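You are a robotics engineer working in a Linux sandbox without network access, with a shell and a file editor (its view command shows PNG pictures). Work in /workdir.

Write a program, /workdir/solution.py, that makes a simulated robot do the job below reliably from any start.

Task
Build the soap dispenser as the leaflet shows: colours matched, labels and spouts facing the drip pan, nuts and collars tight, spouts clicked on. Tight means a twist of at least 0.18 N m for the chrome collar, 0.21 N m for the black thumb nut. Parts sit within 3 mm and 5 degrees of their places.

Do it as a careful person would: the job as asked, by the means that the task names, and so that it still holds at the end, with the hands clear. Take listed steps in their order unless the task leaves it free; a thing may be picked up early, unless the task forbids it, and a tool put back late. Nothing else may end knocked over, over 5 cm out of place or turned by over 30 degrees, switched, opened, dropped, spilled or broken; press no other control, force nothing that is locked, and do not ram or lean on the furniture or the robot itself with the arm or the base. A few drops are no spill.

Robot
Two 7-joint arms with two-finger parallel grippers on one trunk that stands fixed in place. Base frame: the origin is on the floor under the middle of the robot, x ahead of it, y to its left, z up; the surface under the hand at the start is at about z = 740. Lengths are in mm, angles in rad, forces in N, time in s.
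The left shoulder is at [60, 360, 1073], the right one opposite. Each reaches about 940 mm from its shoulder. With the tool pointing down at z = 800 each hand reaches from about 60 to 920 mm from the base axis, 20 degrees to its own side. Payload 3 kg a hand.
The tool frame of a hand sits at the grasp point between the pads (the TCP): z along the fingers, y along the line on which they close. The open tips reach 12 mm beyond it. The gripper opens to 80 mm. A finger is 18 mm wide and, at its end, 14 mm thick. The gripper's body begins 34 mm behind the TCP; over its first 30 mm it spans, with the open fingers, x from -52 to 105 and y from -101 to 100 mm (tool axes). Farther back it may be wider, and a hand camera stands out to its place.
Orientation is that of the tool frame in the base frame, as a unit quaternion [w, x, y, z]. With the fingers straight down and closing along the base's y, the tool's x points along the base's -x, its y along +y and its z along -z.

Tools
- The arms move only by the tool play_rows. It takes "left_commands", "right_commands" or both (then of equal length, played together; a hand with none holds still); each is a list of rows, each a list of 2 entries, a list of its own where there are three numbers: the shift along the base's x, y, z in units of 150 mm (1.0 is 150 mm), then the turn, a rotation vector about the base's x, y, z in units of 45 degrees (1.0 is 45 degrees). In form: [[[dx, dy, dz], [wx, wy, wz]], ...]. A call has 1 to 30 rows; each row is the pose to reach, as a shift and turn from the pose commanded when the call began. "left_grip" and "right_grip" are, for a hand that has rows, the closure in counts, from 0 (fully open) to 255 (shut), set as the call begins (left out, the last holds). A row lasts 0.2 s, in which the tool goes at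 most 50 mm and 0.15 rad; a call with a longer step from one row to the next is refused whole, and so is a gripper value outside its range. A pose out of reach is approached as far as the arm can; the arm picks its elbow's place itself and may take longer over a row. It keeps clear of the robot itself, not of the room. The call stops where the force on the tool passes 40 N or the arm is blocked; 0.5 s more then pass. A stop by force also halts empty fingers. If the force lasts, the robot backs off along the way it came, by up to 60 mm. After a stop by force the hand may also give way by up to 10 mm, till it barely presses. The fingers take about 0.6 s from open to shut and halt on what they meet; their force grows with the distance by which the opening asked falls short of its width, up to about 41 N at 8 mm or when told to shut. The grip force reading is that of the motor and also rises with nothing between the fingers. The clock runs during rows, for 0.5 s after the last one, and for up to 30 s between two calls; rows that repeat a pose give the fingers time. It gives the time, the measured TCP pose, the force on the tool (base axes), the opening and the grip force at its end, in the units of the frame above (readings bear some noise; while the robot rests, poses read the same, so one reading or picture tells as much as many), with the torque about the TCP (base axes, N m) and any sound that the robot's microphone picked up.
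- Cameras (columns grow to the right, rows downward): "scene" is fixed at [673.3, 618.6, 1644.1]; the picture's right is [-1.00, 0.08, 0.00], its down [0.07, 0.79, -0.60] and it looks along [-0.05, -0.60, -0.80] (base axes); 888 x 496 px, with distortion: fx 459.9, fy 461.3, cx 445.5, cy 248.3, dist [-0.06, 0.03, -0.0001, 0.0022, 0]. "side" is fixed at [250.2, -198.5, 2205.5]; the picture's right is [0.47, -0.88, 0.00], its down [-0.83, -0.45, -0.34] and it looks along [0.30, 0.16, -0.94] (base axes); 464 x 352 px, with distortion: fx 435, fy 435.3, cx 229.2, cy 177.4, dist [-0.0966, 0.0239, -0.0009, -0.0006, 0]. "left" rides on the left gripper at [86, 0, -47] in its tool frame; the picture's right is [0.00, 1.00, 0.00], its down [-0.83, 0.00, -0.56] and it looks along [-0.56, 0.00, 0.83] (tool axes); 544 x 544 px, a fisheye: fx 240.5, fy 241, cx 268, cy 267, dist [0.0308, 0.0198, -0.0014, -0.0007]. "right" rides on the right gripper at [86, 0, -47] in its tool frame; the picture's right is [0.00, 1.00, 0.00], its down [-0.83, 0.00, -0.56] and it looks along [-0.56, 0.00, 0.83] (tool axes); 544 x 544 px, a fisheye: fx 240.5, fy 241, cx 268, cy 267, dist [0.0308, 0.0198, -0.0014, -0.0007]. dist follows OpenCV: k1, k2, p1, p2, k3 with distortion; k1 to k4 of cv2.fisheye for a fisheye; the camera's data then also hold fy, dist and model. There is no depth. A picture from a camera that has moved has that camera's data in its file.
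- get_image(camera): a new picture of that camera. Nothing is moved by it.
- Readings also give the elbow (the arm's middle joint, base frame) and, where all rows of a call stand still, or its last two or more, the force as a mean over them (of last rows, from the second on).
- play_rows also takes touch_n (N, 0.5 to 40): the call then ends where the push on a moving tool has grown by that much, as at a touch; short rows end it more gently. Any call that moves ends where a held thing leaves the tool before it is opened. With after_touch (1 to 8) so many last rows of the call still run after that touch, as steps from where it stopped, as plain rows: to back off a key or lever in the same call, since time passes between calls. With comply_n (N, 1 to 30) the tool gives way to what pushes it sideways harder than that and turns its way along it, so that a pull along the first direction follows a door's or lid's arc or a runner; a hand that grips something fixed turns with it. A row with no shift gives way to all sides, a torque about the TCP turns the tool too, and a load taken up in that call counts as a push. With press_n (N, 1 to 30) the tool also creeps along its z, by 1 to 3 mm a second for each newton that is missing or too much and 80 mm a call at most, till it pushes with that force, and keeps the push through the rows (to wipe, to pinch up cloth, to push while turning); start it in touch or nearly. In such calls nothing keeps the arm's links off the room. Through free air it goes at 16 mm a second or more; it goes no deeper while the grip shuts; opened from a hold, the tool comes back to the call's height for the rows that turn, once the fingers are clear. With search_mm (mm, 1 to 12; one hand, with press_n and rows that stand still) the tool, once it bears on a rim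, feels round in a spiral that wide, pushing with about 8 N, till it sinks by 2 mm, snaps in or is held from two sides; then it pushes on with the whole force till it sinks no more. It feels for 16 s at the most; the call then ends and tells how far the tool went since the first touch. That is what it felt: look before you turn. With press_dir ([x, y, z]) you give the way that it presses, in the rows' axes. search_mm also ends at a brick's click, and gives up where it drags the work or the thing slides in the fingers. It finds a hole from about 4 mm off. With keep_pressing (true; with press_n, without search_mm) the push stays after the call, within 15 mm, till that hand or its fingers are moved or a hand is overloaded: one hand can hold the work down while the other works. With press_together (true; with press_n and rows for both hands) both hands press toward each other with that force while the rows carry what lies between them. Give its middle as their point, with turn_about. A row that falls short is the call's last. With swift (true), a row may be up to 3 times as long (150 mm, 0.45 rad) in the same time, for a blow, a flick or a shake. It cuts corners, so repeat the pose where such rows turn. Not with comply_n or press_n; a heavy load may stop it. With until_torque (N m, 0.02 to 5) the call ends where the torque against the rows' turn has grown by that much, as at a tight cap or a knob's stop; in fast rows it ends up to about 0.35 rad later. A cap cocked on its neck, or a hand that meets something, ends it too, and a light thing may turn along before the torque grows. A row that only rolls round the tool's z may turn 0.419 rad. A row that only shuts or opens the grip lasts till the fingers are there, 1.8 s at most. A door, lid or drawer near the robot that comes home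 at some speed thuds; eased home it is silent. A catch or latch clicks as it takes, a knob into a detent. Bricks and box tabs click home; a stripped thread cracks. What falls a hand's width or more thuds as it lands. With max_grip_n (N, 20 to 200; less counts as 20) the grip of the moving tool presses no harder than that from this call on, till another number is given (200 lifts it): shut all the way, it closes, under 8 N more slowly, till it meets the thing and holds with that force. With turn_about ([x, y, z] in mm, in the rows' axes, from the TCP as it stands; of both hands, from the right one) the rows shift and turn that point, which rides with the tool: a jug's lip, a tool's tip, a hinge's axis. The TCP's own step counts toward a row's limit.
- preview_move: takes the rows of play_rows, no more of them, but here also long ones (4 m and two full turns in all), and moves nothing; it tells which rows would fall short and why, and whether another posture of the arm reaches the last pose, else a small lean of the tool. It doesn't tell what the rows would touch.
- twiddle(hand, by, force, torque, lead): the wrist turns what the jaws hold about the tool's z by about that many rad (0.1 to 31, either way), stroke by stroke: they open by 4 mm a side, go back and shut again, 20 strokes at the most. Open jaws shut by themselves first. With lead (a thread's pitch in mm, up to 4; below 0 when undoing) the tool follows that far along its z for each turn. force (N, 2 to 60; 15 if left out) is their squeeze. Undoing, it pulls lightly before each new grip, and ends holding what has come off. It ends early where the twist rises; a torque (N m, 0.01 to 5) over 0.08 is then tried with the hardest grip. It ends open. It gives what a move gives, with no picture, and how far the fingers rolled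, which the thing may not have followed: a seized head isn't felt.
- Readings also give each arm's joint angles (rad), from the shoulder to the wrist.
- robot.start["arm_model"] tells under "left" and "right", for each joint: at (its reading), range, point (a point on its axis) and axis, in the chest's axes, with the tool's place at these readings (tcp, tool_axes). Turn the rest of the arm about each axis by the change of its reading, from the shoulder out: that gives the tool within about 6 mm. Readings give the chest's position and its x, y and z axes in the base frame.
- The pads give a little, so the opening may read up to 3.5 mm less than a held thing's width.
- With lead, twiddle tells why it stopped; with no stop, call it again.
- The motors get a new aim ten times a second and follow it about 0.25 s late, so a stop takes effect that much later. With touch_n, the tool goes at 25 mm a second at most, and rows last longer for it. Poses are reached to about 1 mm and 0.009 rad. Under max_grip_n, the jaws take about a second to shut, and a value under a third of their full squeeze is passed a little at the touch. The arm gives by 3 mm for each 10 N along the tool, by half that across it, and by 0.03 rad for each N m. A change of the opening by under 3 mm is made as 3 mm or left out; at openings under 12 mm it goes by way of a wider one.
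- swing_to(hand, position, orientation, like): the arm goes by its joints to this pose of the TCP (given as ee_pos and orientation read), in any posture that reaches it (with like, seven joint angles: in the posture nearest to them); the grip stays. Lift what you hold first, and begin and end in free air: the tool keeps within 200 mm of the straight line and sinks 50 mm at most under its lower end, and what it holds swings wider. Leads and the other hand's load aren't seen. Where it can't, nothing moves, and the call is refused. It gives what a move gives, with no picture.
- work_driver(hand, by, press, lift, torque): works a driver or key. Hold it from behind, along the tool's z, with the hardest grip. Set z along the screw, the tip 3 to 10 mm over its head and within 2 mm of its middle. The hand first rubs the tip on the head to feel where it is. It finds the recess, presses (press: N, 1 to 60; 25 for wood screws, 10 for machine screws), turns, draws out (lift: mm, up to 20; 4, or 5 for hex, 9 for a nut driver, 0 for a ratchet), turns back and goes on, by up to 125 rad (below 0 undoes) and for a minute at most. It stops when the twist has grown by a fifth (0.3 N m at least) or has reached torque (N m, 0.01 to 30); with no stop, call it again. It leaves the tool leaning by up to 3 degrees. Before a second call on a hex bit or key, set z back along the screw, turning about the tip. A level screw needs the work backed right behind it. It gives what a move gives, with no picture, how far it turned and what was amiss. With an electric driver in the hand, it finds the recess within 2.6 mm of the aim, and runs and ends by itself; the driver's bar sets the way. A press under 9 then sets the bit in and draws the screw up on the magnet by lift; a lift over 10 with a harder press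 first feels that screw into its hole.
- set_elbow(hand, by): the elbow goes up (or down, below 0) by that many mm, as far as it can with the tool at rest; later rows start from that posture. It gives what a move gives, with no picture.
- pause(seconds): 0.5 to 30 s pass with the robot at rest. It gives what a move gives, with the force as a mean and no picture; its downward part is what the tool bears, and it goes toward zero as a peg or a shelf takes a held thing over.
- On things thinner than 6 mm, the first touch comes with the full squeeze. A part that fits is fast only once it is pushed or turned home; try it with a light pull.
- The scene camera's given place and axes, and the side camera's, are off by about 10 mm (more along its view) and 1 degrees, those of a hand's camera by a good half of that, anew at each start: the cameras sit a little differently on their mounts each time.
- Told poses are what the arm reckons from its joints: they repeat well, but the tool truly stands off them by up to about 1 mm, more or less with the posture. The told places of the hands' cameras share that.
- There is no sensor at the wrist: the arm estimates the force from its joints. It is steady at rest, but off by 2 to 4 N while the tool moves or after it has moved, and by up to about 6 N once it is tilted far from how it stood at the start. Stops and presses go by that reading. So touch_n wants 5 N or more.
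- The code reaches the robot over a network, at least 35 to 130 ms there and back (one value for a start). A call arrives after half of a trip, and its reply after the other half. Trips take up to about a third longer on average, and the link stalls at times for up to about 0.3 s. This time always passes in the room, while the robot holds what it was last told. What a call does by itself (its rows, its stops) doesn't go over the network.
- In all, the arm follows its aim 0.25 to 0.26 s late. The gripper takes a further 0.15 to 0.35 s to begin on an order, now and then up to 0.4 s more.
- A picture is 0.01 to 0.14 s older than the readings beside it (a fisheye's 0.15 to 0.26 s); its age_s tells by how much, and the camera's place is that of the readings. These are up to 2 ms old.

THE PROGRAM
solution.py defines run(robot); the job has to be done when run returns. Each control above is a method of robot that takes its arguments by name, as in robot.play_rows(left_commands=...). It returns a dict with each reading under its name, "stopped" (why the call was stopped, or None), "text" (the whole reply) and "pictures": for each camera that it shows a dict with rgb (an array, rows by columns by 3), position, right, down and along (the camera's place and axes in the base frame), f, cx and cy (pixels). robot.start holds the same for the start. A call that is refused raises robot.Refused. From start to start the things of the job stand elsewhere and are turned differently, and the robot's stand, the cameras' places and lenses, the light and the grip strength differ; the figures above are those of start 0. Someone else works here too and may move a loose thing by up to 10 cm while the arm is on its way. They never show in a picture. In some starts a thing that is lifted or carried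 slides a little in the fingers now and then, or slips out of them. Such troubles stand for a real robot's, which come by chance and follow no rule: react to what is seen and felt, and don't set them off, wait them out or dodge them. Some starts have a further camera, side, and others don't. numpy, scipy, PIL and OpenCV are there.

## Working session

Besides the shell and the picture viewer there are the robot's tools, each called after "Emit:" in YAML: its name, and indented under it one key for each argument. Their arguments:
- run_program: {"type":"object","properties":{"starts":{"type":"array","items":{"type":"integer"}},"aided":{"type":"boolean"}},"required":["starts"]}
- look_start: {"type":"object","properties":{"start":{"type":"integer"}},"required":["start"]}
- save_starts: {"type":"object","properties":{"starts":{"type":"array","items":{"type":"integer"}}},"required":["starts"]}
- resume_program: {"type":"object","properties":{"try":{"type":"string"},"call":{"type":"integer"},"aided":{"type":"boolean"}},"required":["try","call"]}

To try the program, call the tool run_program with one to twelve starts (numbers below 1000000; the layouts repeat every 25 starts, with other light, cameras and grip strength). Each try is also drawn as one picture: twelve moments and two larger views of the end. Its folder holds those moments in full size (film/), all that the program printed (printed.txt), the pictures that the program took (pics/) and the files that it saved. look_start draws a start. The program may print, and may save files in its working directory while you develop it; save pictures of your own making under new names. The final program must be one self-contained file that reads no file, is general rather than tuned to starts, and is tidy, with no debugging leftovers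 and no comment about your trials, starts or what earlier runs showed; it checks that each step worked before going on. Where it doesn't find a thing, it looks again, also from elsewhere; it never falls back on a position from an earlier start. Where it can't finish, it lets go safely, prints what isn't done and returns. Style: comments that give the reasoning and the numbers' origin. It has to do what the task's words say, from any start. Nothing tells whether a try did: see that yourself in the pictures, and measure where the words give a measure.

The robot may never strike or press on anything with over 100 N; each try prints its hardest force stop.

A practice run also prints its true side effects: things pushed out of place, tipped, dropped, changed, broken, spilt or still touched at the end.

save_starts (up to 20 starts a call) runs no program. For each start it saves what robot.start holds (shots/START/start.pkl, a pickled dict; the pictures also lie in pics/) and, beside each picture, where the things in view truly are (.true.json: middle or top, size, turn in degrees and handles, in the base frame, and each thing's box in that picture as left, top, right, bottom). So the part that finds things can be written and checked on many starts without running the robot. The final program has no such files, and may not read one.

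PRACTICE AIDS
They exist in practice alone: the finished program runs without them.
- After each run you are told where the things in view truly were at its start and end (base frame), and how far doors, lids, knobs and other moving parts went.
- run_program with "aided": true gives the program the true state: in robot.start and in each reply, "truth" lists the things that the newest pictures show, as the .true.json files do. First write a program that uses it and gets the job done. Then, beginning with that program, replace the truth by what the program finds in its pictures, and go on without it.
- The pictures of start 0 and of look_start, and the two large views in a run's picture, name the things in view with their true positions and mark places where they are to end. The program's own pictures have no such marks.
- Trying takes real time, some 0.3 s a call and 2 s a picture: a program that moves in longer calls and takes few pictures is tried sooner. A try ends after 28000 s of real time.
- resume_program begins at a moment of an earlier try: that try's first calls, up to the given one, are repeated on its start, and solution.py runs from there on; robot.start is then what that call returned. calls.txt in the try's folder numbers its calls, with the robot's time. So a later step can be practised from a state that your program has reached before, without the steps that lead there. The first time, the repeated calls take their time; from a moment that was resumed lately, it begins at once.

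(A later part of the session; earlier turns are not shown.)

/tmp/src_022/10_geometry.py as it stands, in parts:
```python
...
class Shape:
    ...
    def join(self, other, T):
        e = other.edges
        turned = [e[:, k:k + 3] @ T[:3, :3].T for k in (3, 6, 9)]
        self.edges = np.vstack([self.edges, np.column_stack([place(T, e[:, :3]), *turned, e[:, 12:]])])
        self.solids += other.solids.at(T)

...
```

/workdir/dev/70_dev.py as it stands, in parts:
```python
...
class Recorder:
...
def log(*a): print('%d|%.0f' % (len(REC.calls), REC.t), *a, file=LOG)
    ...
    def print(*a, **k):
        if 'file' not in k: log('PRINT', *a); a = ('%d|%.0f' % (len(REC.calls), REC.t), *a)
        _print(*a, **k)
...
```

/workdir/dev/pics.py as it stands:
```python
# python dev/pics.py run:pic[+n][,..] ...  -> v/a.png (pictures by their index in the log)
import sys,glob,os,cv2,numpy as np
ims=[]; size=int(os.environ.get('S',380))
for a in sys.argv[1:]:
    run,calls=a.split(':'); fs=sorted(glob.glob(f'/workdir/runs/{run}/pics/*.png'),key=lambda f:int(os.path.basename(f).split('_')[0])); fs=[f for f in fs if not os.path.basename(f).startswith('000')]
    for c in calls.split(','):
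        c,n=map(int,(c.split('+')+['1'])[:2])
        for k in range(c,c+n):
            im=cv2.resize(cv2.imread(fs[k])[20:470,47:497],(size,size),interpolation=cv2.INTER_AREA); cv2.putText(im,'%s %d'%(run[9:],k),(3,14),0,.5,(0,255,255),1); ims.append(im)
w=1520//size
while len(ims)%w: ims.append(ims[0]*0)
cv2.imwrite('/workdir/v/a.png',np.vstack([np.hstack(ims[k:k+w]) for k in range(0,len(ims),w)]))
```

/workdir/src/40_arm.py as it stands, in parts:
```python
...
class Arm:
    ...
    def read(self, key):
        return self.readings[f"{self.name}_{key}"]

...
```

View /workdir/runs/026_start202/film.png

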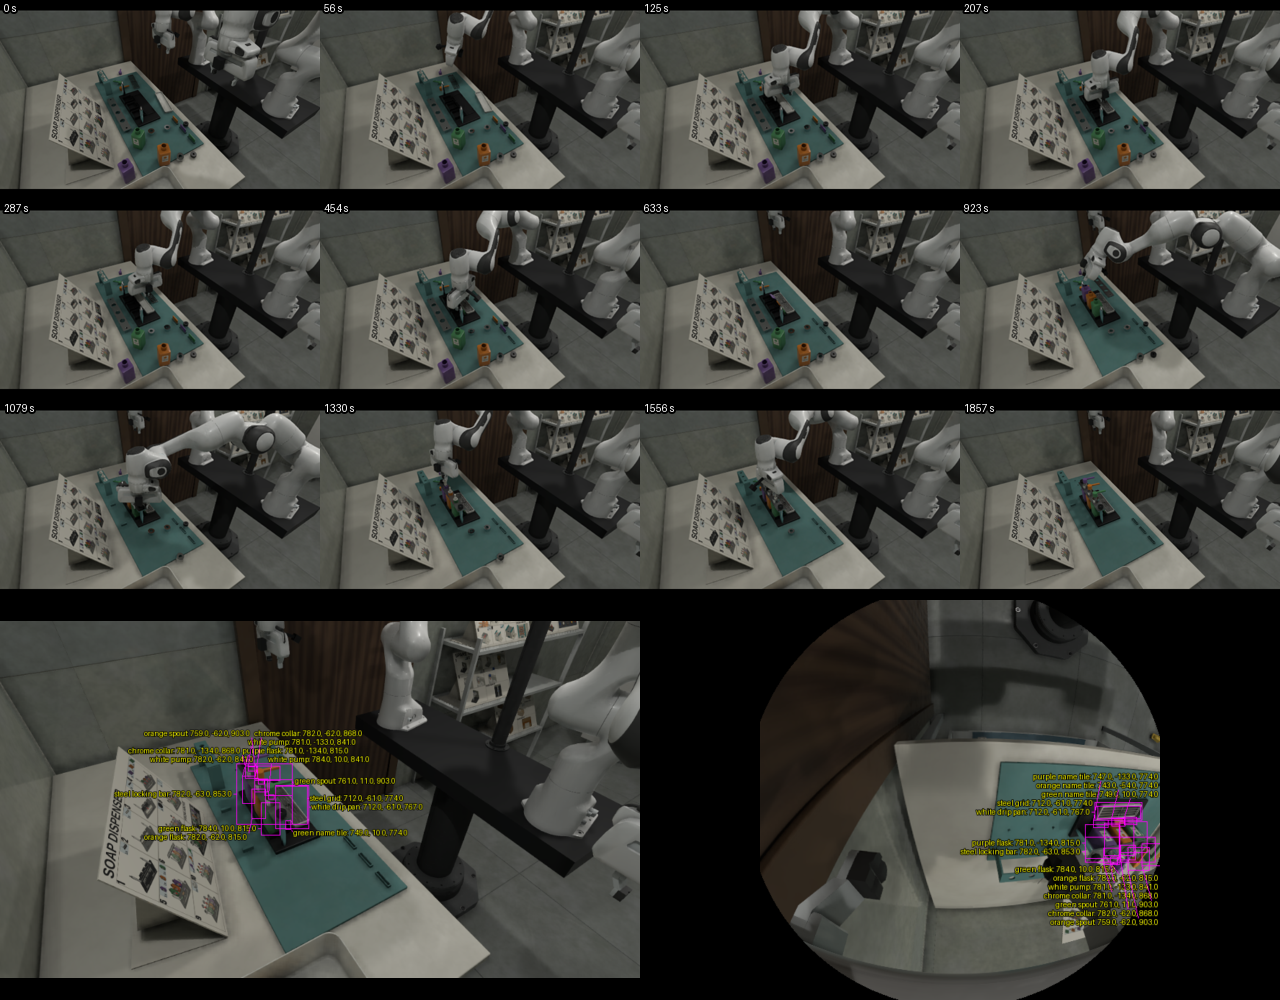

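```bash
cd /workdir && sed -n '318,334p;357,379p;388,404p;475,491p' runs/026_start202/log.txt | cut -c1-175 | sed 's/ Mz[-0-9.]* j[-0-9.]* q[-0-9.,]*//'; S=506 python dev/pics.py 026_start202:61,62,63,64,65,68
```

```text
210|430     l travel 13 742.7,12.4,818.5 d -0.5,0.0,-0.0 a0.2 F -1.1,-0.4,0.2 g43.2/22  
211|430   fit check_hold gtile e0.81 d 0.9,0.1,0.9 r 0.0,-2.8,-0.0  pic 54
211|430   fit check_hold gtile e0.09 d 3.3,0.0,-1.0 r 0.0,-9.2,-0.0  pic 54
211|430   fit check_hold gtile e0.07 d -0.0,0.0,-2.0 r 0.0,0.2,0.0  pic 54
211|430   fit check_hold gtile e0.02 d -1.7,0.1,-1.0 r 0.0,3.3,-0.0  pic 54
211|430   fit check_hold gtile e0.05 d -7.7,-0.1,3.6 r -0.0,12.8,-0.0  pic 54
211|430   base check_host e0.72 d 0.6,0.0 r-0.11 782.9,-59.8 pic 54
212|431     l line 1 743.5,12.3,814.8 d 0.4,-0.0,0.9 a0.1 F -2.2,-0.3,-0.3 g43.2/22  
213|432     l line 3 743.2,12.3,800.7 d 0.1,-0.0,-0.2 a0.1 F -3.5,-0.9,0.9 g43.2/22  
214|433     l line 6 743.6,12.6,798.2 d 0.5,0.3,15.3 a0.2 F -3.8,-0.7,1.5 g43.2/22 3 (left hand): the force on the tool changed by as much as 
215|434     l line 6 743.9,12.5,798.3 d 0.8,0.2,15.4 a0.1 F -2.8,-0.8,1.3 g43.2/22 3 (left hand): the force on the tool changed by as much as 
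216|435     l insert 1 742.6,12.0,799.4 d -1.3,-0.5,0.1 a0.0 F -2.8,-1.0,0.3 g43.2/22  
217|440     l feel 3 745.3,13.3,790.2 d 2.7,1.3,-9.2 a0.6 F -1.3,-1.9,0.1 g43.2/22 3 (left hand): it sank and bears again, or is held from two
218|442     l grip 1 745.3,13.3,790.1 d -0.0,0.0,-0.1 a0.0 F -1.6,-1.4,-0.7 g56.2/0  
219|444     l line 6 745.0,13.9,855.4 d -0.3,0.6,0.3 a0.0 F -2.7,-1.0,-3.0 g56.2/0  
220|444   fit verify gtile e0.59 d -1.9,0.7,-0.1 r 0.0,-0.0,-0.4  pic 55
221|448     l travel 17 520.3,669.6,1029.7 d 0.3,-0.4,-0.3 a0.3 F -0.4,0.2,-0.2 g56.2/0  
240|491     l travel 13 742.4,-60.4,819.7 d -0.1,-0.8,0.6 a0.2 F -2.2,-2.0,-0.2 g43.2/22  
241|491   fit check_hold otile e0.83 d 1.2,-0.0,0.2 r -0.1,-4.0,0.0  pic 61
241|491   fit check_hold otile e0.11 d 0.3,0.1,0.6 r -0.0,-0.7,0.1  pic 61
241|491   fit check_hold otile e0.12 d 0.3,0.1,0.6 r 0.1,-0.7,0.0  pic 61
241|491   fit check_hold otile e0.10 d -4.4,-0.0,0.3 r 0.0,8.1,-0.0  pic 61
241|491   fit check_hold otile e0.11 d -0.3,0.2,1.2 r 0.0,0.7,0.1  pic 61
241|491   base check_host e0.64 d 0.5,0.9 r-0.33 782.8,-59.0 pic 61
242|492     l line 1 742.2,-59.3,814.7 d -0.3,0.3,-0.6 a0.3 F -2.0,-1.6,-0.3 g43.2/22  
243|493     l line 3 743.4,-59.8,802.9 d 0.9,-0.2,0.6 a0.4 F -0.8,-1.6,-0.9 g43.2/22  
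244|494     l line 7 743.1,-59.5,799.2 d 0.6,0.1,14.9 a0.1 F -1.1,-1.5,0.1 g43.2/22 4 (left hand): the force on the tool changed by as much as 
245|495     l line 5 743.2,-59.5,799.2 d 0.7,0.1,14.9 a0.1 F -1.2,-1.7,0.1 g43.2/22 3 (left hand): the force on the tool changed by as much as 
246|496     l insert 1 742.3,-58.9,800.0 d -0.9,0.6,-0.2 a0.1 F -1.3,-1.3,-0.2 g43.2/22  
247|506     l feel 3 741.3,-52.1,789.6 d -1.0,6.8,-10.4 a1.0 F -1.0,-0.1,-0.6 g43.2/22 3 (left hand): it sank and bears again, or is held from
248|507     l grip 1 741.3,-52.1,789.5 d -0.0,0.0,-0.1 a0.0 F -1.2,-0.7,-1.5 g56.2/0  
249|509     l line 6 741.0,-52.5,854.1 d -0.3,-0.4,-0.4 a0.0 F -1.8,-1.1,0.7 g56.2/0  
250|509   fit verify otile e0.30 d 0.6,-0.2,0.0 r -0.0,0.0,0.2  pic 62
251|514     l travel 18 520.1,669.6,1030.7 d 0.1,-0.4,0.7 a0.2 F -1.1,-0.5,0.8 g56.2/0  
252|519     r travel 19 746.3,-63.2,832.9 d -0.7,-0.6,-0.1 a0.1 F 1.0,-0.5,0.1 g80.0/0  
254|523     r travel 18 746.6,-62.9,832.9 d -0.4,-0.3,-0.1 a0.3 F 0.3,-2.3,0.0 g80.0/0  
256|528     r travel 21 747.6,-62.6,833.3 d 0.6,-0.0,0.3 a0.2 F -0.6,-1.1,-1.8 g80.0/0  
257|528   base confirm e0.70 d -0.1,0.1 r-0.02 782.2,-59.8 pic 65
257|528   fit verify otile e0.35 d 1.0,-0.4,-0.2 r -0.0,-0.0,-0.5  pic 65
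257|528   label otile 0.9,29.5,0.0,0.0,0.0,0.0,0.0,0.0
264|544     r travel 15 742.3,-130.9,819.6 d 0.2,0.8,1.2 a0.2 F -1.6,-2.6,1.5 g43.0/21  
265|544   fit check_hold ptile e0.33 d -2.8,0.1,-1.3 r 0.1,8.2,0.1  pic 67
265|544   fit check_hold ptile e0.71 d 0.7,0.1,-0.1 r -0.0,-1.4,0.1  pic 67
265|544   fit check_hold ptile e0.77 d 1.9,-0.0,2.9 r -0.0,-4.3,0.0  pic 67
265|544   fit check_hold ptile e0.01 d -5.7,-0.1,1.7 r 0.0,10.7,0.0  pic 67
265|544   fit check_hold ptile e0.04 d 2.9,0.0,-2.0 r -0.0,-5.1,0.0  pic 67
265|544   base check_host e0.60 d 0.1,0.3 r0.04 782.4,-59.6 pic 67
266|545     r line 1 742.0,-131.3,819.9 d 0.1,0.4,-0.1 a0.3 F -2.3,-2.7,0.9 g43.0/21  
267|546     r line 3 741.9,-131.9,806.8 d 0.0,-0.2,-0.2 a0.3 F -1.2,-1.4,-0.3 g43.0/21  
268|548     r line 6 743.0,-131.6,803.8 d 1.1,0.1,14.8 a0.1 F -1.7,-0.8,-1.7 g43.0/22 4 (right hand): the force on the tool changed by as much 
269|549     r line 5 742.1,-131.5,803.7 d 0.2,0.2,14.7 a0.3 F -1.1,-0.2,-1.1 g43.0/22 3 (right hand): the force on the tool changed by as much
270|549     r insert 1 741.9,-131.6,804.6 d -0.2,-0.1,-0.1 a0.0 F -1.0,-0.4,-1.1 g43.0/21  
271|567     r feel 3 739.3,-135.7,798.6 d -2.6,-4.1,-6.0 a1.1 F 4.0,-1.1,8.3 g43.0/21  
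272|569     r grip 1 739.1,-136.0,798.7 d -0.2,-0.3,0.1 a0.0 F 0.8,0.2,-2.0 g56.0/0  
273|570     r line 6 736.3,-134.2,857.6 d -2.8,1.8,-6.1 a0.6 F 2.6,0.4,-0.8 g56.0/0  
274|570   fit verify ptile e0.08 d -1.0,0.2,-0.1 r -0.0,-0.0,0.0  pic 68
275|574     r travel 12 519.6,-528.3,1030.3 d -0.4,0.4,0.3 a0.6 F 0.6,-0.7,-1.2 g56.0/0  
336|731     r travel 15 742.3,-131.2,819.0 d -0.2,0.5,0.9 a0.2 F -0.5,-0.2,-0.1 g43.5/22  
337|731   fit check_hold ptile e0.80 d -0.4,0.2,1.0 r 0.1,0.6,0.2  pic 85
337|731   fit check_hold ptile e0.63 d -1.6,-0.1,0.2 r 0.0,5.3,0.2  pic 85
337|731   fit check_hold ptile e0.23 d 2.1,-0.0,5.2 r -0.0,-5.3,-0.0  pic 85
337|731   fit check_hold ptile e0.12 d 0.1,0.2,-0.0 r 0.1,-0.4,-0.1  pic 85
337|731   fit check_hold ptile e0.11 d -1.3,0.1,-0.4 r 0.1,2.1,-0.1  pic 85
337|731   base check_host e0.58 d -0.4,0.7 r0.05 781.9,-59.2 pic 85
338|732     r line 1 743.3,-131.5,814.3 d 0.8,0.2,0.2 a0.2 F -0.4,-1.4,-0.5 g43.5/22  
339|733     r line 3 742.0,-132.1,800.9 d -0.5,-0.4,-0.2 a0.3 F -1.3,1.2,-0.3 g43.5/21  
340|734     r line 6 742.9,-132.1,798.0 d 0.4,-0.4,14.9 a0.4 F -2.3,-0.1,-0.5 g43.5/23 4 (right hand): the force on the tool changed by as m
341|736     r line 5 742.6,-131.0,797.8 d 0.1,0.7,14.7 a0.5 F -1.6,1.5,0.6 g43.5/22 3 (right hand): the force on the tool changed by as much
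342|736     r insert 1 742.1,-132.3,798.7 d -0.5,-1.3,-0.1 a0.1 F -1.0,0.8,0.1 g43.5/22  
343|740     r feel 3 744.2,-131.5,789.3 d 2.1,0.8,-9.4 a1.3 F 0.9,0.6,1.2 g43.2/22 3 (right hand): it sank and bears again, or is held from 
344|741     r grip 1 744.1,-131.5,789.3 d -0.1,-0.0,0.0 a0.0 F 0.0,0.3,0.9 g56.2/0  
345|743     r line 6 744.1,-131.5,854.6 d 0.0,-0.0,0.3 a0.0 F 0.8,1.3,0.5 g56.2/0  
346|743   fit verify ptile e0.74 d 1.4,0.6,-0.0 r 0.0,0.0,0.8  pic 86
347|749     r travel 24 520.1,-528.7,1029.4 d 0.1,-0.0,-0.6 a0.5 F 1.2,0.8,-1.0 g56.2/0  
```

View /workdir/v/a.png

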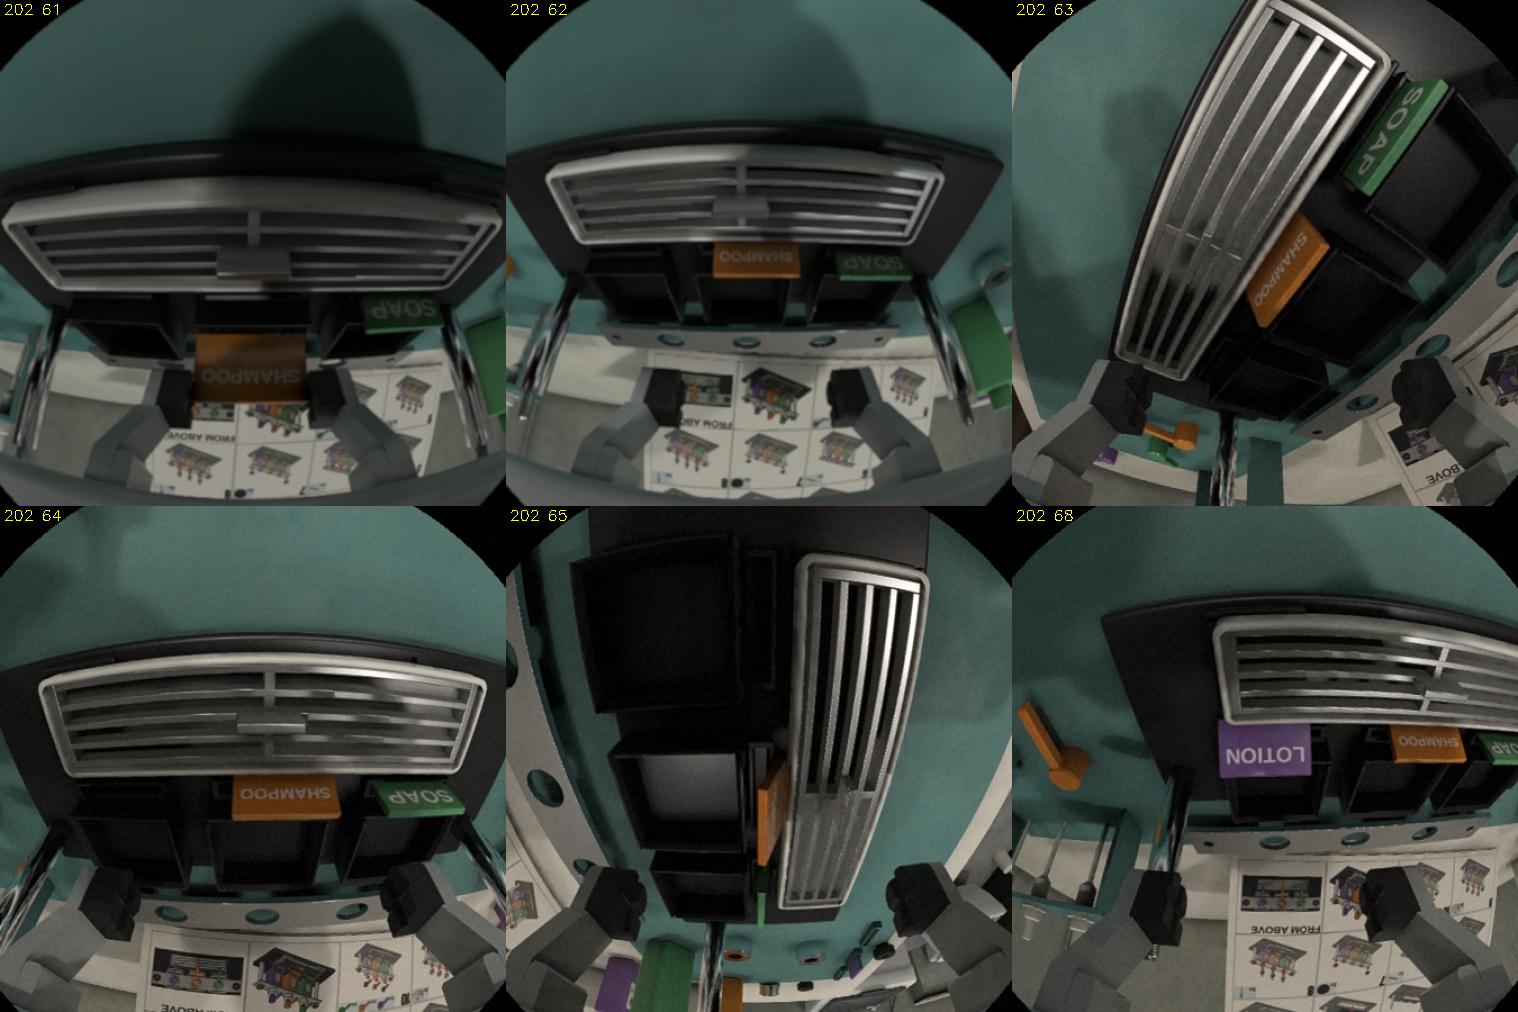

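```bash
cd /workdir && cat > dev/t1.py <<'E'
import re,glob,sys,numpy as np
for f in sorted(sum((glob.glob(f'runs/{p}_*/log.txt') for p in sys.argv[1:]),[])):
    L=open(f).read().split('\n'); out=[]
    for i,l in enumerate(L):
        if 'base check_host' in l and 'tile' in L[i-1]:
            fits=[x.split() for x in L[i-5:i]]
            b=max(range(5),key=lambda k:float(fits[k][4][1:])-0.04*(k>0)); F=fits[b]
            s='%s h%s/%s'%(F[3][0],F[6].split(',')[0],F[8].split(',')[1])+('' if len(F)<12 or F[9]!='tru' else ' t'+F[10].split(',')[0])
            aim=None; n=0
            for x in L[i+1:i+70]:
                w=x.split()
                if 'fit verify' in x: 
                    s+=' e'+w[4][1:]
                    continue
                if 'PLAN' in x or 'PRINT' in x or 'MEASURE' in x: 
                    if 'PLAN' not in x: s+=' !'
                    break
                if len(w)>6 and w[1] in 'lr' and w[5]=='d':
                    p=np.array(w[4].split(','),float); d=np.array(w[6].split(','),float)
                    if aim is None: aim=p-d
                    if w[2]=='feel' or ('sank' in x): s+=' FEEL %.1f,%.1f'%tuple((p-aim)[:2])
            out.append(s)
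    print(f[5:-8].replace('_start',':'),' | '.join(out))
E
python dev/t1.py 021 022 026
```

```text
Traceback (most recent call last):
  File "/workdir/dev/t1.py", line 7, in <module>
    b=max(range(5),key=lambda k:float(fits[k][4][1:])-0.04*(k>0)); F=fits[b]
  File "/workdir/dev/t1.py", line 7, in <lambda>
    b=max(range(5),key=lambda k:float(fits[k][4][1:])-0.04*(k>0)); F=fits[b]
                                ~~~~~^^^^^^^^^^^^^^^^
ValueError: could not convert string to float: '23.0,285.8,778.9'
```

```bash
cd /workdir && sed -i "s/fits=\[x.split() for x in L\[i-5:i\]\]/fits=[x.split() for x in L[i-5:i] if 'check_hold' in x]/; s/b=max(range(5)/b=max(range(len(fits))/" dev/t1.py && python dev/t1.py 020 021 022 026
```

```text
020:1 
020:10 
020:13 
020:16 
020:17 
020:19 
020:2 
020:20 
020:3 
020:4 
020:5 
020:6 Traceback (most recent call last):
  File "/workdir/dev/t1.py", line 7, in <module>
    b=max(range(len(fits)),key=lambda k:float(fits[k][4][1:])-0.04*(k>0)); F=fits[b]
ValueError: max() iterable argument is empty
```

```bash
cd /workdir && sed -i "s/^            b=max/            if not fits: continue\n            b=max/" dev/t1.py && python dev/t1.py 021 022 026; grep -m3 -B6 -A8 'check_host' runs/022_start*1/log.txt | tail -16 | cut -c1-150
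```

```text
021:0 
021:11 
021:12 
021:14 
021:15 
021:18 
021:21 
021:22 
021:24 
021:7 
021:8 
021:9 
022:0 g h0.6/-1.9 t0.2 e0.64 | o h0.7/-2.3 t-0.6 e0.67 | p h0.4/-1.5 t0.4 e0.84
022:10 g h0.5/-1.6 t-1.4 e0.68 | o h0.9/-3.3 t-1.2 e0.61 ! | p h1.0/-3.3 t-1.9 FEEL 2.5,0.5 e0.70 e0.74
022:12 g h-0.0/0.0 t0.2 FEEL 1.0,0.4 e0.77 e0.74 | o h0.3/-1.0 t-0.7 FEEL -0.6,1.7 e0.67 e0.75 | p h-0.3/0.7 t-0.2 FEEL 0.7,0.7 e0.76 e0.78
022:13 
022:15 g h-0.0/0.0 t-0.3 FEEL 0.9,1.6 e0.84 e0.72 | o h0.7/-1.9 t1.1 e0.83 | p h-0.1/0.3 t0.4 e0.75
022:18 g h0.4/-1.5 t0.6 e0.72 | o h0.6/-2.1 t-0.4 e0.66 | p h-0.3/0.9 t1.1 e0.67
022:21 g h-2.8/7.9 t2.6 FEEL -0.6,0.8 e0.69 e0.66 | o h0.5/-1.8 t-0.8 e0.66 | p h0.3/-1.2 t-0.3 e0.80
022:22 g h0.6/-1.7 t-0.1 e0.79 | o h1.1/-3.3 t-0.1 FEEL 1.7,-0.2 e0.73 e0.79 | p h-1.8/5.4 t2.3 e0.70
022:23 g h0.6/-2.1 t-0.4 FEEL 0.7,1.0 e0.56 e0.75 | o h0.6/-1.9 t-0.1 FEEL -0.4,0.2 e0.64 e0.80 | p h-0.1/0.2 t-0.2 e0.83
022:4 g h0.7/-2.2 t0.0 FEEL -0.1,-0.8 e0.61 e0.68 | o h0.6/-1.9 t-0.4 e0.64 | p h1.2/-4.4 t-1.7 FEEL 1.8,0.0 e0.78 e0.65
022:7 g h0.4/-1.2 t-0.5 FEEL -5.1,0.7 e0.72 e0.75 | o h0.8/-2.6 t-0.1 e0.67 | p h0.5/-1.6 t-0.1 e0.65
022:9 g h-0.4/1.3 t0.3 e0.72 | o h0.1/-0.2 t-0.5 e0.75 | p h-0.4/0.8 t-0.6 e0.69
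026:200 g h1.0/-3.4 FEEL -1.6,1.3 e0.57 e0.58 | o h1.2/-3.9 FEEL 1.6,-0.2 e0.62 e0.76 | p h-0.3/1.0 FEEL -0.4,1.1 e0.80 e0.57
026:201 g h0.7/-2.2 e0.62 | o h0.8/-2.5 e0.57 | p h-0.0/-0.0 FEEL -2.7,0.1 e0.77 e0.47
026:202 g h0.9/-2.8 FEEL 2.2,1.0 e0.59 e0.72 | o h1.2/-4.0 FEEL -1.2,7.5 e0.30 e0.35 | p h1.9/-4.3 FEEL -2.6,-4.0 e0.08 e0.05 ! | p h-0.4/0.6 FEEL 1.7,0.2 e0.74 e0.76
026:203 g h0.5/-1.6 e0.73 | o h0.3/-0.8 e0.74 | p h0.6/-2.1 FEEL -0.8,-1.4 e0.80 e0.75
026:204 g h1.1/-3.8 FEEL -3.4,-0.9 e0.67 e0.24 ! | g h2.1/-7.8 FEEL 2.2,0.0 e0.69 e0.73 | o h1.1/-3.6 FEEL 4.4,0.8 e0.73 e0.72 | p h0.3/-1.1 e0.71
026:205 g h-0.0/0.0 FEEL 0.4,0.8 e0.60 e0.63 | o h0.7/-2.2 e0.83 | p h0.2/-0.5 e0.85
026:206 g h0.5/-1.4 FEEL -0.7,0.7 e0.71 e0.75 | o h0.1/-0.3 e0.65 | p h0.7/-2.5 e0.82
026:207 g h-0.0/0.0 e0.74 | o h1.0/-3.4 e0.63 | p h1.1/-3.8 e0.73
026:208 g h0.6/-2.0 e0.72 | o h1.1/-3.9 FEEL 0.5,-1.3 e0.69 e0.72 | p h0.6/-2.1 FEEL 0.9,-0.6 e0.77 e0.77
72|157     r line 1 647.0,-310.3,829.2 d -0.3,0.6,0.1 a0.3 F -0.3,1.1,0.5 Mz0.19 j-1.297 q-0.1,0.5,0.2,-0.2 g15.8/0  
73|160     r line 12 647.7,-310.6,771.3 d 0.4,0.3,-0.8 a0.2 F -2.6,0.1,1.8 Mz0.01 j-1.269 q-0.1,0.6,0.2,-0.2 g15.8/0  
74|161     r grip 1 647.8,-311.0,771.3 d 0.1,-0.4,0.0 a0.2 F -1.9,0.3,1.5 Mz0.04 j-1.269 q-0.1,0.6,0.2,-0.2 g3.2/37  
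75|162     r line 1 647.3,-311.3,785.5 d -0.5,-0.3,-0.8 a0.0 F -0.6,0.3,1.3 Mz-0.04 j-1.276 q-0.1,0.6,0.2,-0.2 g3.2/37  
76|165     r travel 11 713.6,-60.5,816.9 d 0.2,0.6,1.0 a0.1 F -0.2,0.4,0.4 Mz0.08 j-0.997 q0.2,0.9,0.3,-0.3 g3.2/37  
77|165   fit check_hold grid e0.72 d 0.0,-0.0,0.7 r -0.2,-0.0,-0.1 tru -0.7,0.5,-0.1 pic 25
77|165   base check_host e0.70 d -0.4,0.9 r-0.08 783.3,-59.3 pic 25
77|165   fit check_host pan e0.76 d 0.0,0.9,-0.0 r 0.0,-0.0,-0.2 tru -0.5,1.1,-0.4 pic 25
78|166     r line 1 713.6,-60.1,811.9 d 0.2,0.0,-0.0 a0.2 F -1.1,0.4,1.4 Mz0.18 j-0.997 q0.2,0.9,0.3,-0.3 g3.2/36  
79|167     r line 3 713.8,-59.9,800.7 d 0.4,0.2,0.1 a0.2 F -0.6,0.1,0.9 Mz0.11 j-0.995 q0.2,0.9,0.2,-0.3 g3.2/38  
80|169     r line 7 713.4,-60.3,787.3 d -0.0,-0.2,7.2 a0.6 F -1.0,0.7,2.5 Mz0.19 j-0.990 q0.2,0.9,0.2,-0.3 g3.2/37 7 (right hand): the force on the to
81|170     r grip 1 713.4,-60.3,787.2 d -0.0,-0.0,-0.1 a0.6 F -1.6,0.5,2.1 Mz0.18 j-0.995 q0.2,0.9,0.3,-0.3 g16.2/0  
82|172     r line 6 713.2,-60.7,852.4 d -0.2,-0.4,0.2 a0.0 F -0.5,0.2,1.3 Mz0.05 j-1.004 q0.2,0.8,0.3,-0.2 g16.2/0  
83|172   fit verify grid e0.77 d -0.0,0.2,0.1 r 0.1,-0.0,-0.4 tru -0.5,-0.1,0.3 pic 26
84|176     r travel 14 520.1,-530.0,1029.8 d 0.1,-0.3,-0.2 a0.3 F -1.1,0.3,-0.3 Mz0.20 j-0.344 q-0.3,-0.1,-0.1,-0.0 g16.2/0  
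85|182     l travel 26 711.7,-70.0,828.3 d -0.2,-0.1,-0.4 a0.3 F -0.5,-1.0,-1.2 Mz0.06 j-1.876 q0.4,1.1,0.4,-0.4 g80.0/0  
```

```bash
cd /workdir && F='s/ Mz[-0-9.]* j[-0-9.]* q[-0-9.,]*//; s/(.* hand): the force.*/T/'; sed -n '40,104p' runs/026_start200/log.txt | sed "$F" | cut -c1-120 | grep -v ' insert 2 '; grep -n 'pan\|base' runs/026_start200/log.txt | sed -n '20,200p' | grep -v refine_perched | head -36 | cut -c1-130
```

```text
46|69   fit begin pump e0.63 d -0.2,-1.2,0.0 r -0.0,-0.0,-0.0  pic 17
46|69 SEARCH search_table 63s gflask 791.7,227.3,803.6 t0 e0.48 ; oflask 853.9,295.7,803.8 t0 e0.65 ; pflask 786.0,141.9
46|69 LABEL gtile 0.0,0.0,0.0,0.0,0.0,0.0,0.0,0.0
46|69 LABEL otile 0.0,0.0,0.0,0.0,0.0,0.0,0.0,0.0
46|69 LABEL ptile 0.0,0.0,0.0,0.0,0.0,0.0,0.0,0.0
46|69 LABEL gflask ok
46|69 LABEL oflask ok
46|69 LABEL pflask ok
46|69 PLAN pan 623.1,-62.8,755.0 t0  left lean 0>0 w2/16 final cost 0.4
47|100 ELBOW right 0.58>0.38 None
48|105     r travel 22 520.0,-529.8,1030.0 d 0.0,-0.3,0.0 a0.5 F -1.2,1.5,-0.2 g79.9/0  
49|110     l travel 23 600.6,-62.5,830.8 d -0.4,0.3,-0.5 a0.2 F 2.1,-0.6,-1.6 g16.7/0  
50|110   fit approach pan e0.87 d 0.1,0.1,-0.0 r -0.0,-0.0,-0.1  pic 18
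51|111     l line 1 600.7,-62.5,824.0 d -0.5,0.2,0.7 a0.1 F 2.4,-1.1,1.4 g16.7/0  
52|114     l line 12 601.6,-62.4,766.4 d 0.4,0.3,0.1 a0.3 F 2.2,0.1,0.7 g16.7/0  
53|116     l grip 1 601.6,-62.4,766.4 d 0.0,0.0,0.0 a0.0 F 2.3,0.2,0.5 g2.0/44  
54|116     l line 1 602.0,-62.9,780.6 d 0.4,-0.5,-0.8 a0.0 F 1.7,-1.0,-0.9 g2.0/44  
55|117 ELBOW left 0.40>0.33 None
56|120     l travel 8 692.1,-60.0,801.6 d 0.4,-0.2,-0.4 a0.2 F 2.6,1.0,0.8 g2.0/44  
57|120   fit check_hold pan e0.84 d -0.1,0.2,1.3 r 0.1,0.1,0.1  pic 19
57|120   fit check_hold pan e0.80 d -0.0,0.1,5.0 r -1.6,0.1,0.0  pic 19
57|120   fit check_hold pan e0.65 d 0.3,0.5,-3.6 r 0.0,-0.1,-0.2  pic 19
57|120   fit check_hold pan e0.65 d 0.4,0.5,0.3 r 0.1,-0.1,-0.2  pic 19
57|120   fit check_hold pan e0.68 d 0.5,0.5,1.4 r 0.1,-0.2,-0.3  pic 19
57|120   base check_host e0.63 d -0.5,-3.3 r-0.61 783.2,-63.4 pic 19
58|121     l line 1 691.2,-59.3,798.5 d -0.5,0.5,0.5 a0.2 F 3.0,0.0,1.1 g2.0/44  
59|122     l line 3 691.3,-59.7,786.6 d -0.4,0.1,-0.4 a0.5 F 1.1,1.4,0.2 g2.0/44  
60|124     l line 5 692.7,-60.2,781.1 d 1.0,-0.4,9.1 a0.3 F 2.6,0.9,1.2 g2.0/44 5 T
61|125     l line 4 692.2,-59.8,780.7 d 0.5,0.0,8.7 a0.4 F 2.9,-0.2,-0.3 g2.0/44 3 T
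63|127     l line 4 691.3,-60.4,782.3 d 0.7,-0.6,10.3 a0.3 F 2.5,0.1,0.7 g2.0/44 3 T
64|128     l line 4 691.4,-59.8,781.3 d 0.8,0.0,9.3 a0.4 F 2.6,0.0,-0.2 g2.0/44 4 T
65|130     l line 4 691.7,-60.3,781.2 d 1.1,-0.5,9.2 a0.3 F 6.4,-1.0,-1.7 g2.0/44 4 T
67|132     l line 4 690.8,-60.7,781.6 d -0.3,0.1,9.6 a0.3 F 4.9,-0.2,1.3 g2.0/44 3 T
68|133     l line 4 691.2,-60.7,781.4 d 0.1,0.1,9.4 a0.4 F 3.0,0.8,2.1 g2.0/44 3 T
70|136     l line 5 691.7,-61.8,780.7 d -0.5,-1.0,8.7 a0.5 F 4.0,-0.1,-1.1 g2.0/44 4 T
72|138     l line 5 692.7,-59.3,780.6 d -0.1,0.5,8.6 a0.1 F 2.2,0.1,1.3 g2.0/44 4 T
74|140     l line 4 691.9,-58.8,780.8 d -0.3,0.1,8.8 a0.2 F 3.3,0.2,0.6 g2.0/44 3 T
76|143     l line 4 691.7,-59.2,781.3 d 0.6,-0.3,9.3 a0.4 F 3.2,0.1,1.7 g2.0/44 4 T
77|144     l line 4 691.7,-58.8,780.6 d 0.6,0.1,8.6 a0.2 F 2.6,-0.1,1.2 g2.0/44 4 T
79|147     l line 5 690.8,-60.0,781.8 d 1.0,0.9,9.8 a0.3 F 4.0,-1.4,0.4 g2.0/44 4 T
80|148     l line 4 690.8,-60.7,781.3 d 1.0,0.2,9.3 a0.3 F 5.8,-0.8,-0.9 g2.0/44 4 T
82|150     l line 5 691.2,-62.3,781.5 d -0.5,-0.3,9.5 a0.1 F 4.9,-0.3,0.0 g2.0/44 4 T
83|152     l line 4 691.1,-62.1,781.4 d -0.6,-0.1,9.4 a0.2 F 5.5,1.1,-0.7 g2.0/44 3 T
85|154     l line 4 693.0,-60.8,780.9 d -0.6,0.1,8.9 a0.2 F 3.4,1.2,0.5 g2.0/44 3 T
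87|156     l line 5 693.2,-59.1,780.9 d -0.4,-0.4,8.9 a0.2 F 1.7,-1.0,0.5 g2.0/44 4 T
89|159     l line 5 692.0,-57.2,780.8 d 0.3,0.4,8.8 a0.3 F 1.4,0.6,-0.6 g2.0/44 4 T
91|161     l line 5 690.8,-58.7,781.4 d 1.0,0.0,9.4 a0.1 F 4.2,-0.7,-1.4 g2.0/44 3 T
92|162     l line 4 690.4,-58.6,781.2 d 0.6,0.1,9.2 a0.5 F 4.6,-2.0,0.3 g2.0/43 4 T
93|163     l line 2 689.8,-60.5,801.6 d -1.9,-0.7,-0.4 a1.0 F 3.4,0.8,0.6 g2.0/44  
93|163 LET_GO 
94|166     l travel 8 601.9,-62.5,792.3 d 0.7,-0.1,0.9 a0.2 F 1.8,1.3,1.1 g2.0/44  
95|166   fit check_hold pan e0.83 d -0.1,0.2,1.3 r 1.8,-0.0,0.1  pic 20
95|166   fit check_hold pan e0.76 d -0.0,0.1,4.7 r 0.1,0.1,-0.1  pic 20
128:117|216 SEARCH inspect 4s pan 623.9,-62.5,755.1 t0 e0.70 
132:117|216 PLAN pan 623.9,-62.5,755.1 t0  right lean 0>0 w2/16 final cost 0.4
136:121|231   fit approach pan e0.72 d -0.2,0.2,0.1 r 0.0,-0.0,-0.2  pic 28
142:127|240   fit check_hold pan e0.67 d -0.1,-0.4,1.2 r 0.2,0.0,-0.2  pic 29
143:127|240   fit check_hold pan e0.60 d -0.2,-0.2,4.1 r 1.8,0.0,-0.3  pic 29
144:127|240   fit check_hold pan e0.53 d -0.4,-0.9,-2.8 r -3.3,0.1,-0.4  pic 29
145:127|240   fit check_hold pan e0.52 d -0.5,-0.4,0.9 r -1.0,0.1,-0.5  pic 29
146:127|240   fit check_hold pan e0.54 d -0.3,-0.2,0.6 r -0.2,0.1,-0.7  pic 29
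147:127|240   base check_host e0.89 d -0.7,1.8 r-0.11 782.8,-58.9 pic 29
186:165|284   fit check_hold pan e0.61 d -0.1,-0.1,1.3 r -0.5,-0.0,-0.0  pic 30
187:165|284   fit check_hold pan e0.61 d -0.0,0.2,5.0 r 1.8,-0.0,-0.2  pic 30
188:165|284   fit check_hold pan e0.52 d -0.3,-0.6,-2.8 r -3.7,0.1,-0.2  pic 30
189:165|284   fit check_hold pan e0.50 d -0.3,0.0,1.0 r -0.9,0.1,-0.3  pic 30
190:165|284   fit check_hold pan e0.48 d -0.3,0.1,1.9 r -1.0,0.1,-0.4  pic 30
195:169|291 MEASURE_HOSTS pan
201:178|308   base measure_hosts e0.61 d -0.1,0.4 r-0.06 783.4,-60.3 pic 34
202:178|308 PRINT pan: it does not go in
204:178|308 INSPECT pan
211:187|334 SEARCH inspect 2s pan 623.7,-58.4,755.0 t0 e0.75 
215:187|334 PLAN pan 623.7,-58.4,755.0 t0  left lean 0>0 w2/16 final cost 4.4
217:189|343   fit approach pan e0.78 d -0.1,0.0,0.0 r -0.0,-0.0,-0.1  pic 38
223:195|352   fit check_hold pan e0.91 d -0.1,0.2,1.2 r 0.0,0.1,0.1  pic 39
224:195|352   fit check_hold pan e0.91 d -0.1,0.2,5.2 r 0.1,0.0,0.1  pic 39
225:195|352   fit check_hold pan e0.59 d 0.3,-0.1,-3.4 r -0.2,-0.1,-0.3  pic 39
226:195|352   fit check_hold pan e0.64 d 0.2,0.2,-2.0 r 1.7,-0.1,-0.4  pic 39
227:195|352   fit check_hold pan e0.60 d 0.3,-0.2,1.6 r -0.2,-0.1,-0.5  pic 39
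228:195|352   base check_host e0.45 d -0.7,-3.4 r-0.39 782.8,-63.7 pic 39
243:210|369   fit verify pan e0.94 d 0.7,0.5,0.0 r -0.0,0.0,0.0  pic 40
249:218|391   base confirm e0.78 d -0.3,0.5 r0.00 783.1,-59.9 pic 43
250:218|391   fit verify pan e0.89 d 0.5,0.1,-0.1 r -0.0,-0.1,0.1  pic 43
251:218|391   fit <genexpr> pan e0.88 d 0.6,0.1,-0.4 r -0.4,-1.3,-0.1  pic 43
252:218|391   fit <genexpr> pan e0.84 d 0.8,0.3,-1.1 r -1.2,-3.9,-0.0  pic 43
253:218|391   fit <genexpr> pan e0.81 d 0.5,-0.0,-2.5 r -1.5,-0.7,0.0  pic 43
254:218|391   fit <genexpr> pan e0.65 d 0.8,-0.9,-1.0 r -1.3,-4.2,0.0  pic 43
255:218|391   fit <genexpr> pan e0.56 d 0.2,-0.6,-0.5 r 0.0,-2.6,0.4  pic 43
256:218|391   fit <genexpr> pan e0.52 d 0.5,-0.1,-0.5 r -0.6,-3.8,0.3  pic 43
```

```bash
cd /workdir && cat > dev/t2.py <<'E'
# taps of insertions: offset from the first aim and how far over the seat
import re,glob,sys,numpy as np
kind=sys.argv[1]
for f in sorted(sum((glob.glob(f'runs/{p}_*/log.txt') for p in sys.argv[2:]),[])):
    L=open(f).read().split('\n')
    for i,l in enumerate(L):
        if 'base check_host' in l and 'check_hold' in L[i-1] and kind in L[i-1].split()[3]:
            aim=None; taps=[]; end=''; n=0
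            for x in L[i+1:i+70]:
                w=x.split()
                if 'fit verify' in x: end='e'+w[4][1:]; break
                if 'LET_GO' in x: end='FAIL'; break
                if len(w)>6 and w[1] in 'lr' and w[5]=='d':
                    p=np.array(w[4].split(','),float); d=np.array(w[6].split(','),float); n+=1
                    if aim is None: aim=p-d
                    if w[2]=='grip': break
                    if w[2]=='insert' or n==3: taps.append(None)
                    if w[2]=='line' and n>=3 and 'force' in x: taps[-1]='%.1f,%.1f:%.1f'%(*(p-aim)[:2],d[2]-7)
            taps=[t for t in taps if t]
            print(f[5:-8].replace('_start',':'),l.split()[0],'host',l.split()[5],' '.join(taps),end)
E
python dev/t2.py pan 022 026; python dev/t2.py grid 022 026
```

```text
022:0 52|111 host -0.1,0.1 0.5,0.8:2.5 
022:0 76|157 host -0.3,-0.9 0.8,-0.6:0.1 
022:10 52|113 host -0.1,0.1 0.6,0.3:-0.3 
022:12 52|111 host -0.6,1.1 -0.3,0.7:3.1 
022:12 78|174 host -0.7,-0.7 0.4,0.2:2.1 
022:12 102|222 host -0.5,-1.0 0.1,0.0:2.2 
022:12 126|271 host -0.6,1.0 0.6,1.1:2.2 
022:12 151|320 host -0.2,1.0 -0.3,0.5:2.8 
022:12 177|385 host -0.3,-1.1 0.6,0.4:2.4 
022:12 204|441 host -0.3,-0.9 0.1,0.1:3.7 
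022:12 316|627 host -0.6,-1.3 0.2,-0.5:2.6 
022:12 342|687 host -0.4,-1.1 0.8,0.1:2.8 -0.6,0.4:2.6 -1.1,-0.8:3.1 0.0,-0.9:2.5 
022:12 441|851 host -0.5,-1.2 0.1,-0.3:2.0 
022:12 464|896 host -0.7,-0.1 1.3,0.3:2.4 
022:12 522|1013 host -0.8,0.2 0.0,0.1:-1.9 
022:13 52|111 host -0.6,1.4 0.3,-0.6:2.0 
022:15 51|111 host -0.2,1.3 -0.3,-0.4:6.0 -0.2,-0.3:4.6 0.0,-0.8:4.6 0.3,-2.0:4.6 0.2,0.4:1.2 
022:18 52|112 host -0.3,0.7 0.4,-0.5:-0.6 
022:21 52|110 host -0.4,0.1 0.6,-0.4:3.1 
022:22 49|103 host -0.4,-1.5 0.1,0.5:-0.2 
022:23 52|108 host -0.2,0.6 0.2,-0.2:1.1 
022:4 53|115 host -0.7,0.6 0.6,-0.0:-0.4 
022:7 52|110 host -0.5,0.2 -0.2,-0.3:-0.6 
022:9 51|111 host -0.3,0.5 0.5,-0.2:-0.8 
026:200 57|120 host -0.5,-3.3 0.5,0.0:1.7 0.0,-0.5:2.2 -0.5,-0.9:2.4 0.0,-2.0:1.7 1.0,0.5:1.6 0.2,1.0:1.8 0.0,1.0:1.6 -0.9,-0.9:2.3 -0.6,-2.3:2.4 1.3,-1.0:1.9 1.5,0.7:1.9 0.3,2.6:1.8 -1.3,1.2:2.2 FAIL
026:200 127|240 host -0.7,1.8 0.3,0.1:2.2 -0.9,0.2:4.5 -0.4,-0.4:4.5 0.8,-0.7:2.0 0.7,0.4:1.8 0.8,0.8:1.9 -0.7,1.6:1.6 -0.8,-2.5:2.7 -0.3,-1.5:1.8 1.4,-1.4:2.0 1.6,1.6:2.1 0.7,2.0:1.5 -1.1,0.9:2.5 FAIL
026:200 195|352 host -0.7,-3.4 0.5,0.2:1.9 -1.5,-0.1:4.5 0.3,-1.3:2.0 0.4,-1.5:2.0 1.1,0.5:0.3 
026:201 52|110 host -0.7,5.1 -0.3,0.3:-0.9 
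026:202 51|103 host -0.3,-3.8 0.4,-0.1:-0.6 
026:203 52|106 host -0.2,-0.9 0.6,-0.3:-0.7 
026:204 55|113 host -0.7,0.2 0.2,-0.2:1.5 
026:204 77|155 host -0.6,-0.7 -0.0,-0.2:-0.5 
026:205 52|112 host -0.7,1.7 0.6,-0.2:-0.8 
026:206 52|107 host -0.6,-0.5 0.2,0.2:-0.5 
026:207 51|110 host -0.5,-5.3 0.4,-0.7:2.8 -0.7,0.4:3.6 -0.6,-0.9:3.6 0.5,-1.9:0.3 
026:208 51|111 host -0.3,0.3 0.8,0.4:1.9 -0.2,0.6:3.0 -0.6,-1.6:2.5 0.8,-1.6:-0.4 
022:0 101|214 host -0.7,-0.4 0.8,-0.1:-0.4 
022:10 86|188 host 0.4,-1.0 0.1,-0.1:5.2 -0.7,-0.1:5.1 -0.3,-0.8:5.2 0.5,-0.7:5.2 1.3,-0.2:5.0 0.1,1.3:0.1 
022:12 251|543 host -0.6,-1.7 0.4,0.7:7.4 -0.9,-0.2:7.5 -0.7,-0.6:7.3 0.1,-1.0:7.4 1.5,0.1:7.3 -0.2,0.8:7.3 -0.2,1.0:7.3 -1.8,-1.1:7.1 0.3,-2.0:7.2 1.2,-0.7:7.2 1.8,1.0:7.3 0.7,2.3:7.3 -2.0,1.3:7.4 FAIL
022:12 373|753 host -2.0,-3.6 0.8,-0.1:7.6 -1.4,-0.6:7.3 0.0,-0.5:7.4 0.2,-0.7:7.4 1.8,-0.1:7.3 0.5,1.2:7.3 -1.4,1.2:7.4 -1.0,-1.5:7.4 0.4,-2.2:7.4 2.1,-1.3:7.4 1.8,1.9:7.3 0.1,2.0:7.4 -1.3,1.1:7.4 FAIL
022:12 547|1064 host -0.9,0.3 0.8,0.2:9.1 -0.7,0.3:-0.4 
022:13 85|184 host -0.1,-1.6 0.0,0.1:2.5 
022:13 111|230 host -1.1,-0.0 0.6,0.1:2.7 
022:13 136|274 host -0.5,-1.5 -0.5,-0.1:2.7 
022:13 158|314 host -0.7,0.8 0.4,0.0:3.1 -0.8,-0.1:3.0 
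022:13 184|360 host -0.3,-0.2 0.0,0.3:7.6 -0.8,-0.0:7.4 -0.7,-0.2:2.7 
022:13 211|401 host -0.1,-0.4 0.2,0.3:3.1 -0.7,-0.2:3.0 -0.7,-1.4:3.0 0.5,-0.4:2.8 
022:13 241|446 host -0.8,1.1 0.7,0.3:8.2 -0.9,-0.1:8.1 -0.5,-0.7:2.9 
022:13 269|493 host 1.1,-1.1 0.2,-0.0:2.5 
022:15 97|199 host -0.1,-0.7 0.1,-0.3:0.3 
022:18 73|156 host 0.1,-0.3 0.5,-0.0:-0.7 
022:21 77|165 host -0.4,0.9 0.0,-0.2:0.2 
022:22 73|155 host 0.1,-0.2 0.1,0.1:-0.2 
022:23 73|148 host -0.6,-0.3 -0.7,0.3:0.0 
022:4 76|163 host -1.5,0.3 0.3,0.4:-0.3 
022:7 75|156 host -0.1,-1.4 0.0,-0.1:0.5 
022:9 73|153 host -0.6,-0.5 0.9,0.5:0.1 
026:200 229|417 host -0.4,-0.4 -0.1,0.6:0.5 
026:201 76|160 host 0.2,-0.7 0.2,0.0:4.5 -1.0,-0.1:4.4 -0.2,-1.0:4.4 -0.2,-1.0:4.3 1.9,0.2:4.3 1.1,1.2:4.2 -0.4,1.2:4.3 -1.7,-1.1:4.2 -0.5,-1.9:4.4 1.7,-1.1:4.4 1.8,1.0:4.4 -0.1,1.8:4.0 -1.7,1.6:4.0 FAIL
026:201 149|278 host 0.2,-0.2 0.6,0.5:4.4 -1.1,-0.2:4.5 -0.4,-0.6:4.4 0.8,-1.5:4.4 0.8,0.2:4.3 0.4,0.9:4.4 -0.6,1.2:4.4 -1.0,-1.3:4.3 0.2,-1.8:4.4 1.5,-1.3:4.6 1.8,1.7:4.4 -0.0,1.6:4.2 -1.2,1.3:4.2 FAIL
026:201 221|388 host -0.6,0.2 0.3,0.8:5.1 -1.3,-0.3:5.0 -0.8,-1.0:5.0 1.0,-0.9:5.1 1.4,0.4:5.0 0.6,0.9:4.9 -0.8,1.5:5.0 -1.1,-1.1:5.2 -0.3,-2.0:5.1 2.2,-1.0:5.1 1.5,1.0:5.0 0.1,2.3:0.2 
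026:201 275|473 host -0.6,0.7 -0.5,-0.4:12.0 -0.5,0.6:11.7 -0.7,-0.4:6.7 0.8,-0.9:6.7 1.4,0.3:6.7 0.5,0.5:6.8 -0.4,1.2:6.7 -0.6,-1.7:7.0 -0.7,-2.2:6.6 1.7,-1.3:6.9 1.8,0.9:6.8 -0.1,1.7:1.6 
026:202 81|175 host -0.1,0.1 0.3,0.2:5.7 -0.9,0.0:5.7 -0.6,-1.2:5.7 0.5,-1.0:5.5 1.2,-0.1:5.7 0.3,1.6:5.6 -0.2,1.1:5.4 -1.7,-1.7:5.5 -0.1,-1.5:5.5 1.2,-1.1:5.6 2.1,0.7:5.4 0.9,2.7:5.4 -1.9,1.1:5.5 FAIL
026:202 180|359 host 0.8,0.2 0.3,0.2:9.8 -0.7,-0.8:0.6 
026:203 83|175 host -0.5,-0.6 0.0,0.4:-0.1 
026:204 97|195 host 0.8,-0.5 0.7,0.2:9.8 -1.2,-0.1:0.5 
026:205 76|164 host 0.3,-0.2 0.3,0.3:-0.1 
026:206 108|236 host -0.6,-1.1 0.7,-0.1:0.3 
026:207 97|210 host 0.3,-0.7 0.1,0.0:-0.1 
026:208 84|175 host -0.3,-0.7 -0.1,-0.1:-0.2 
```

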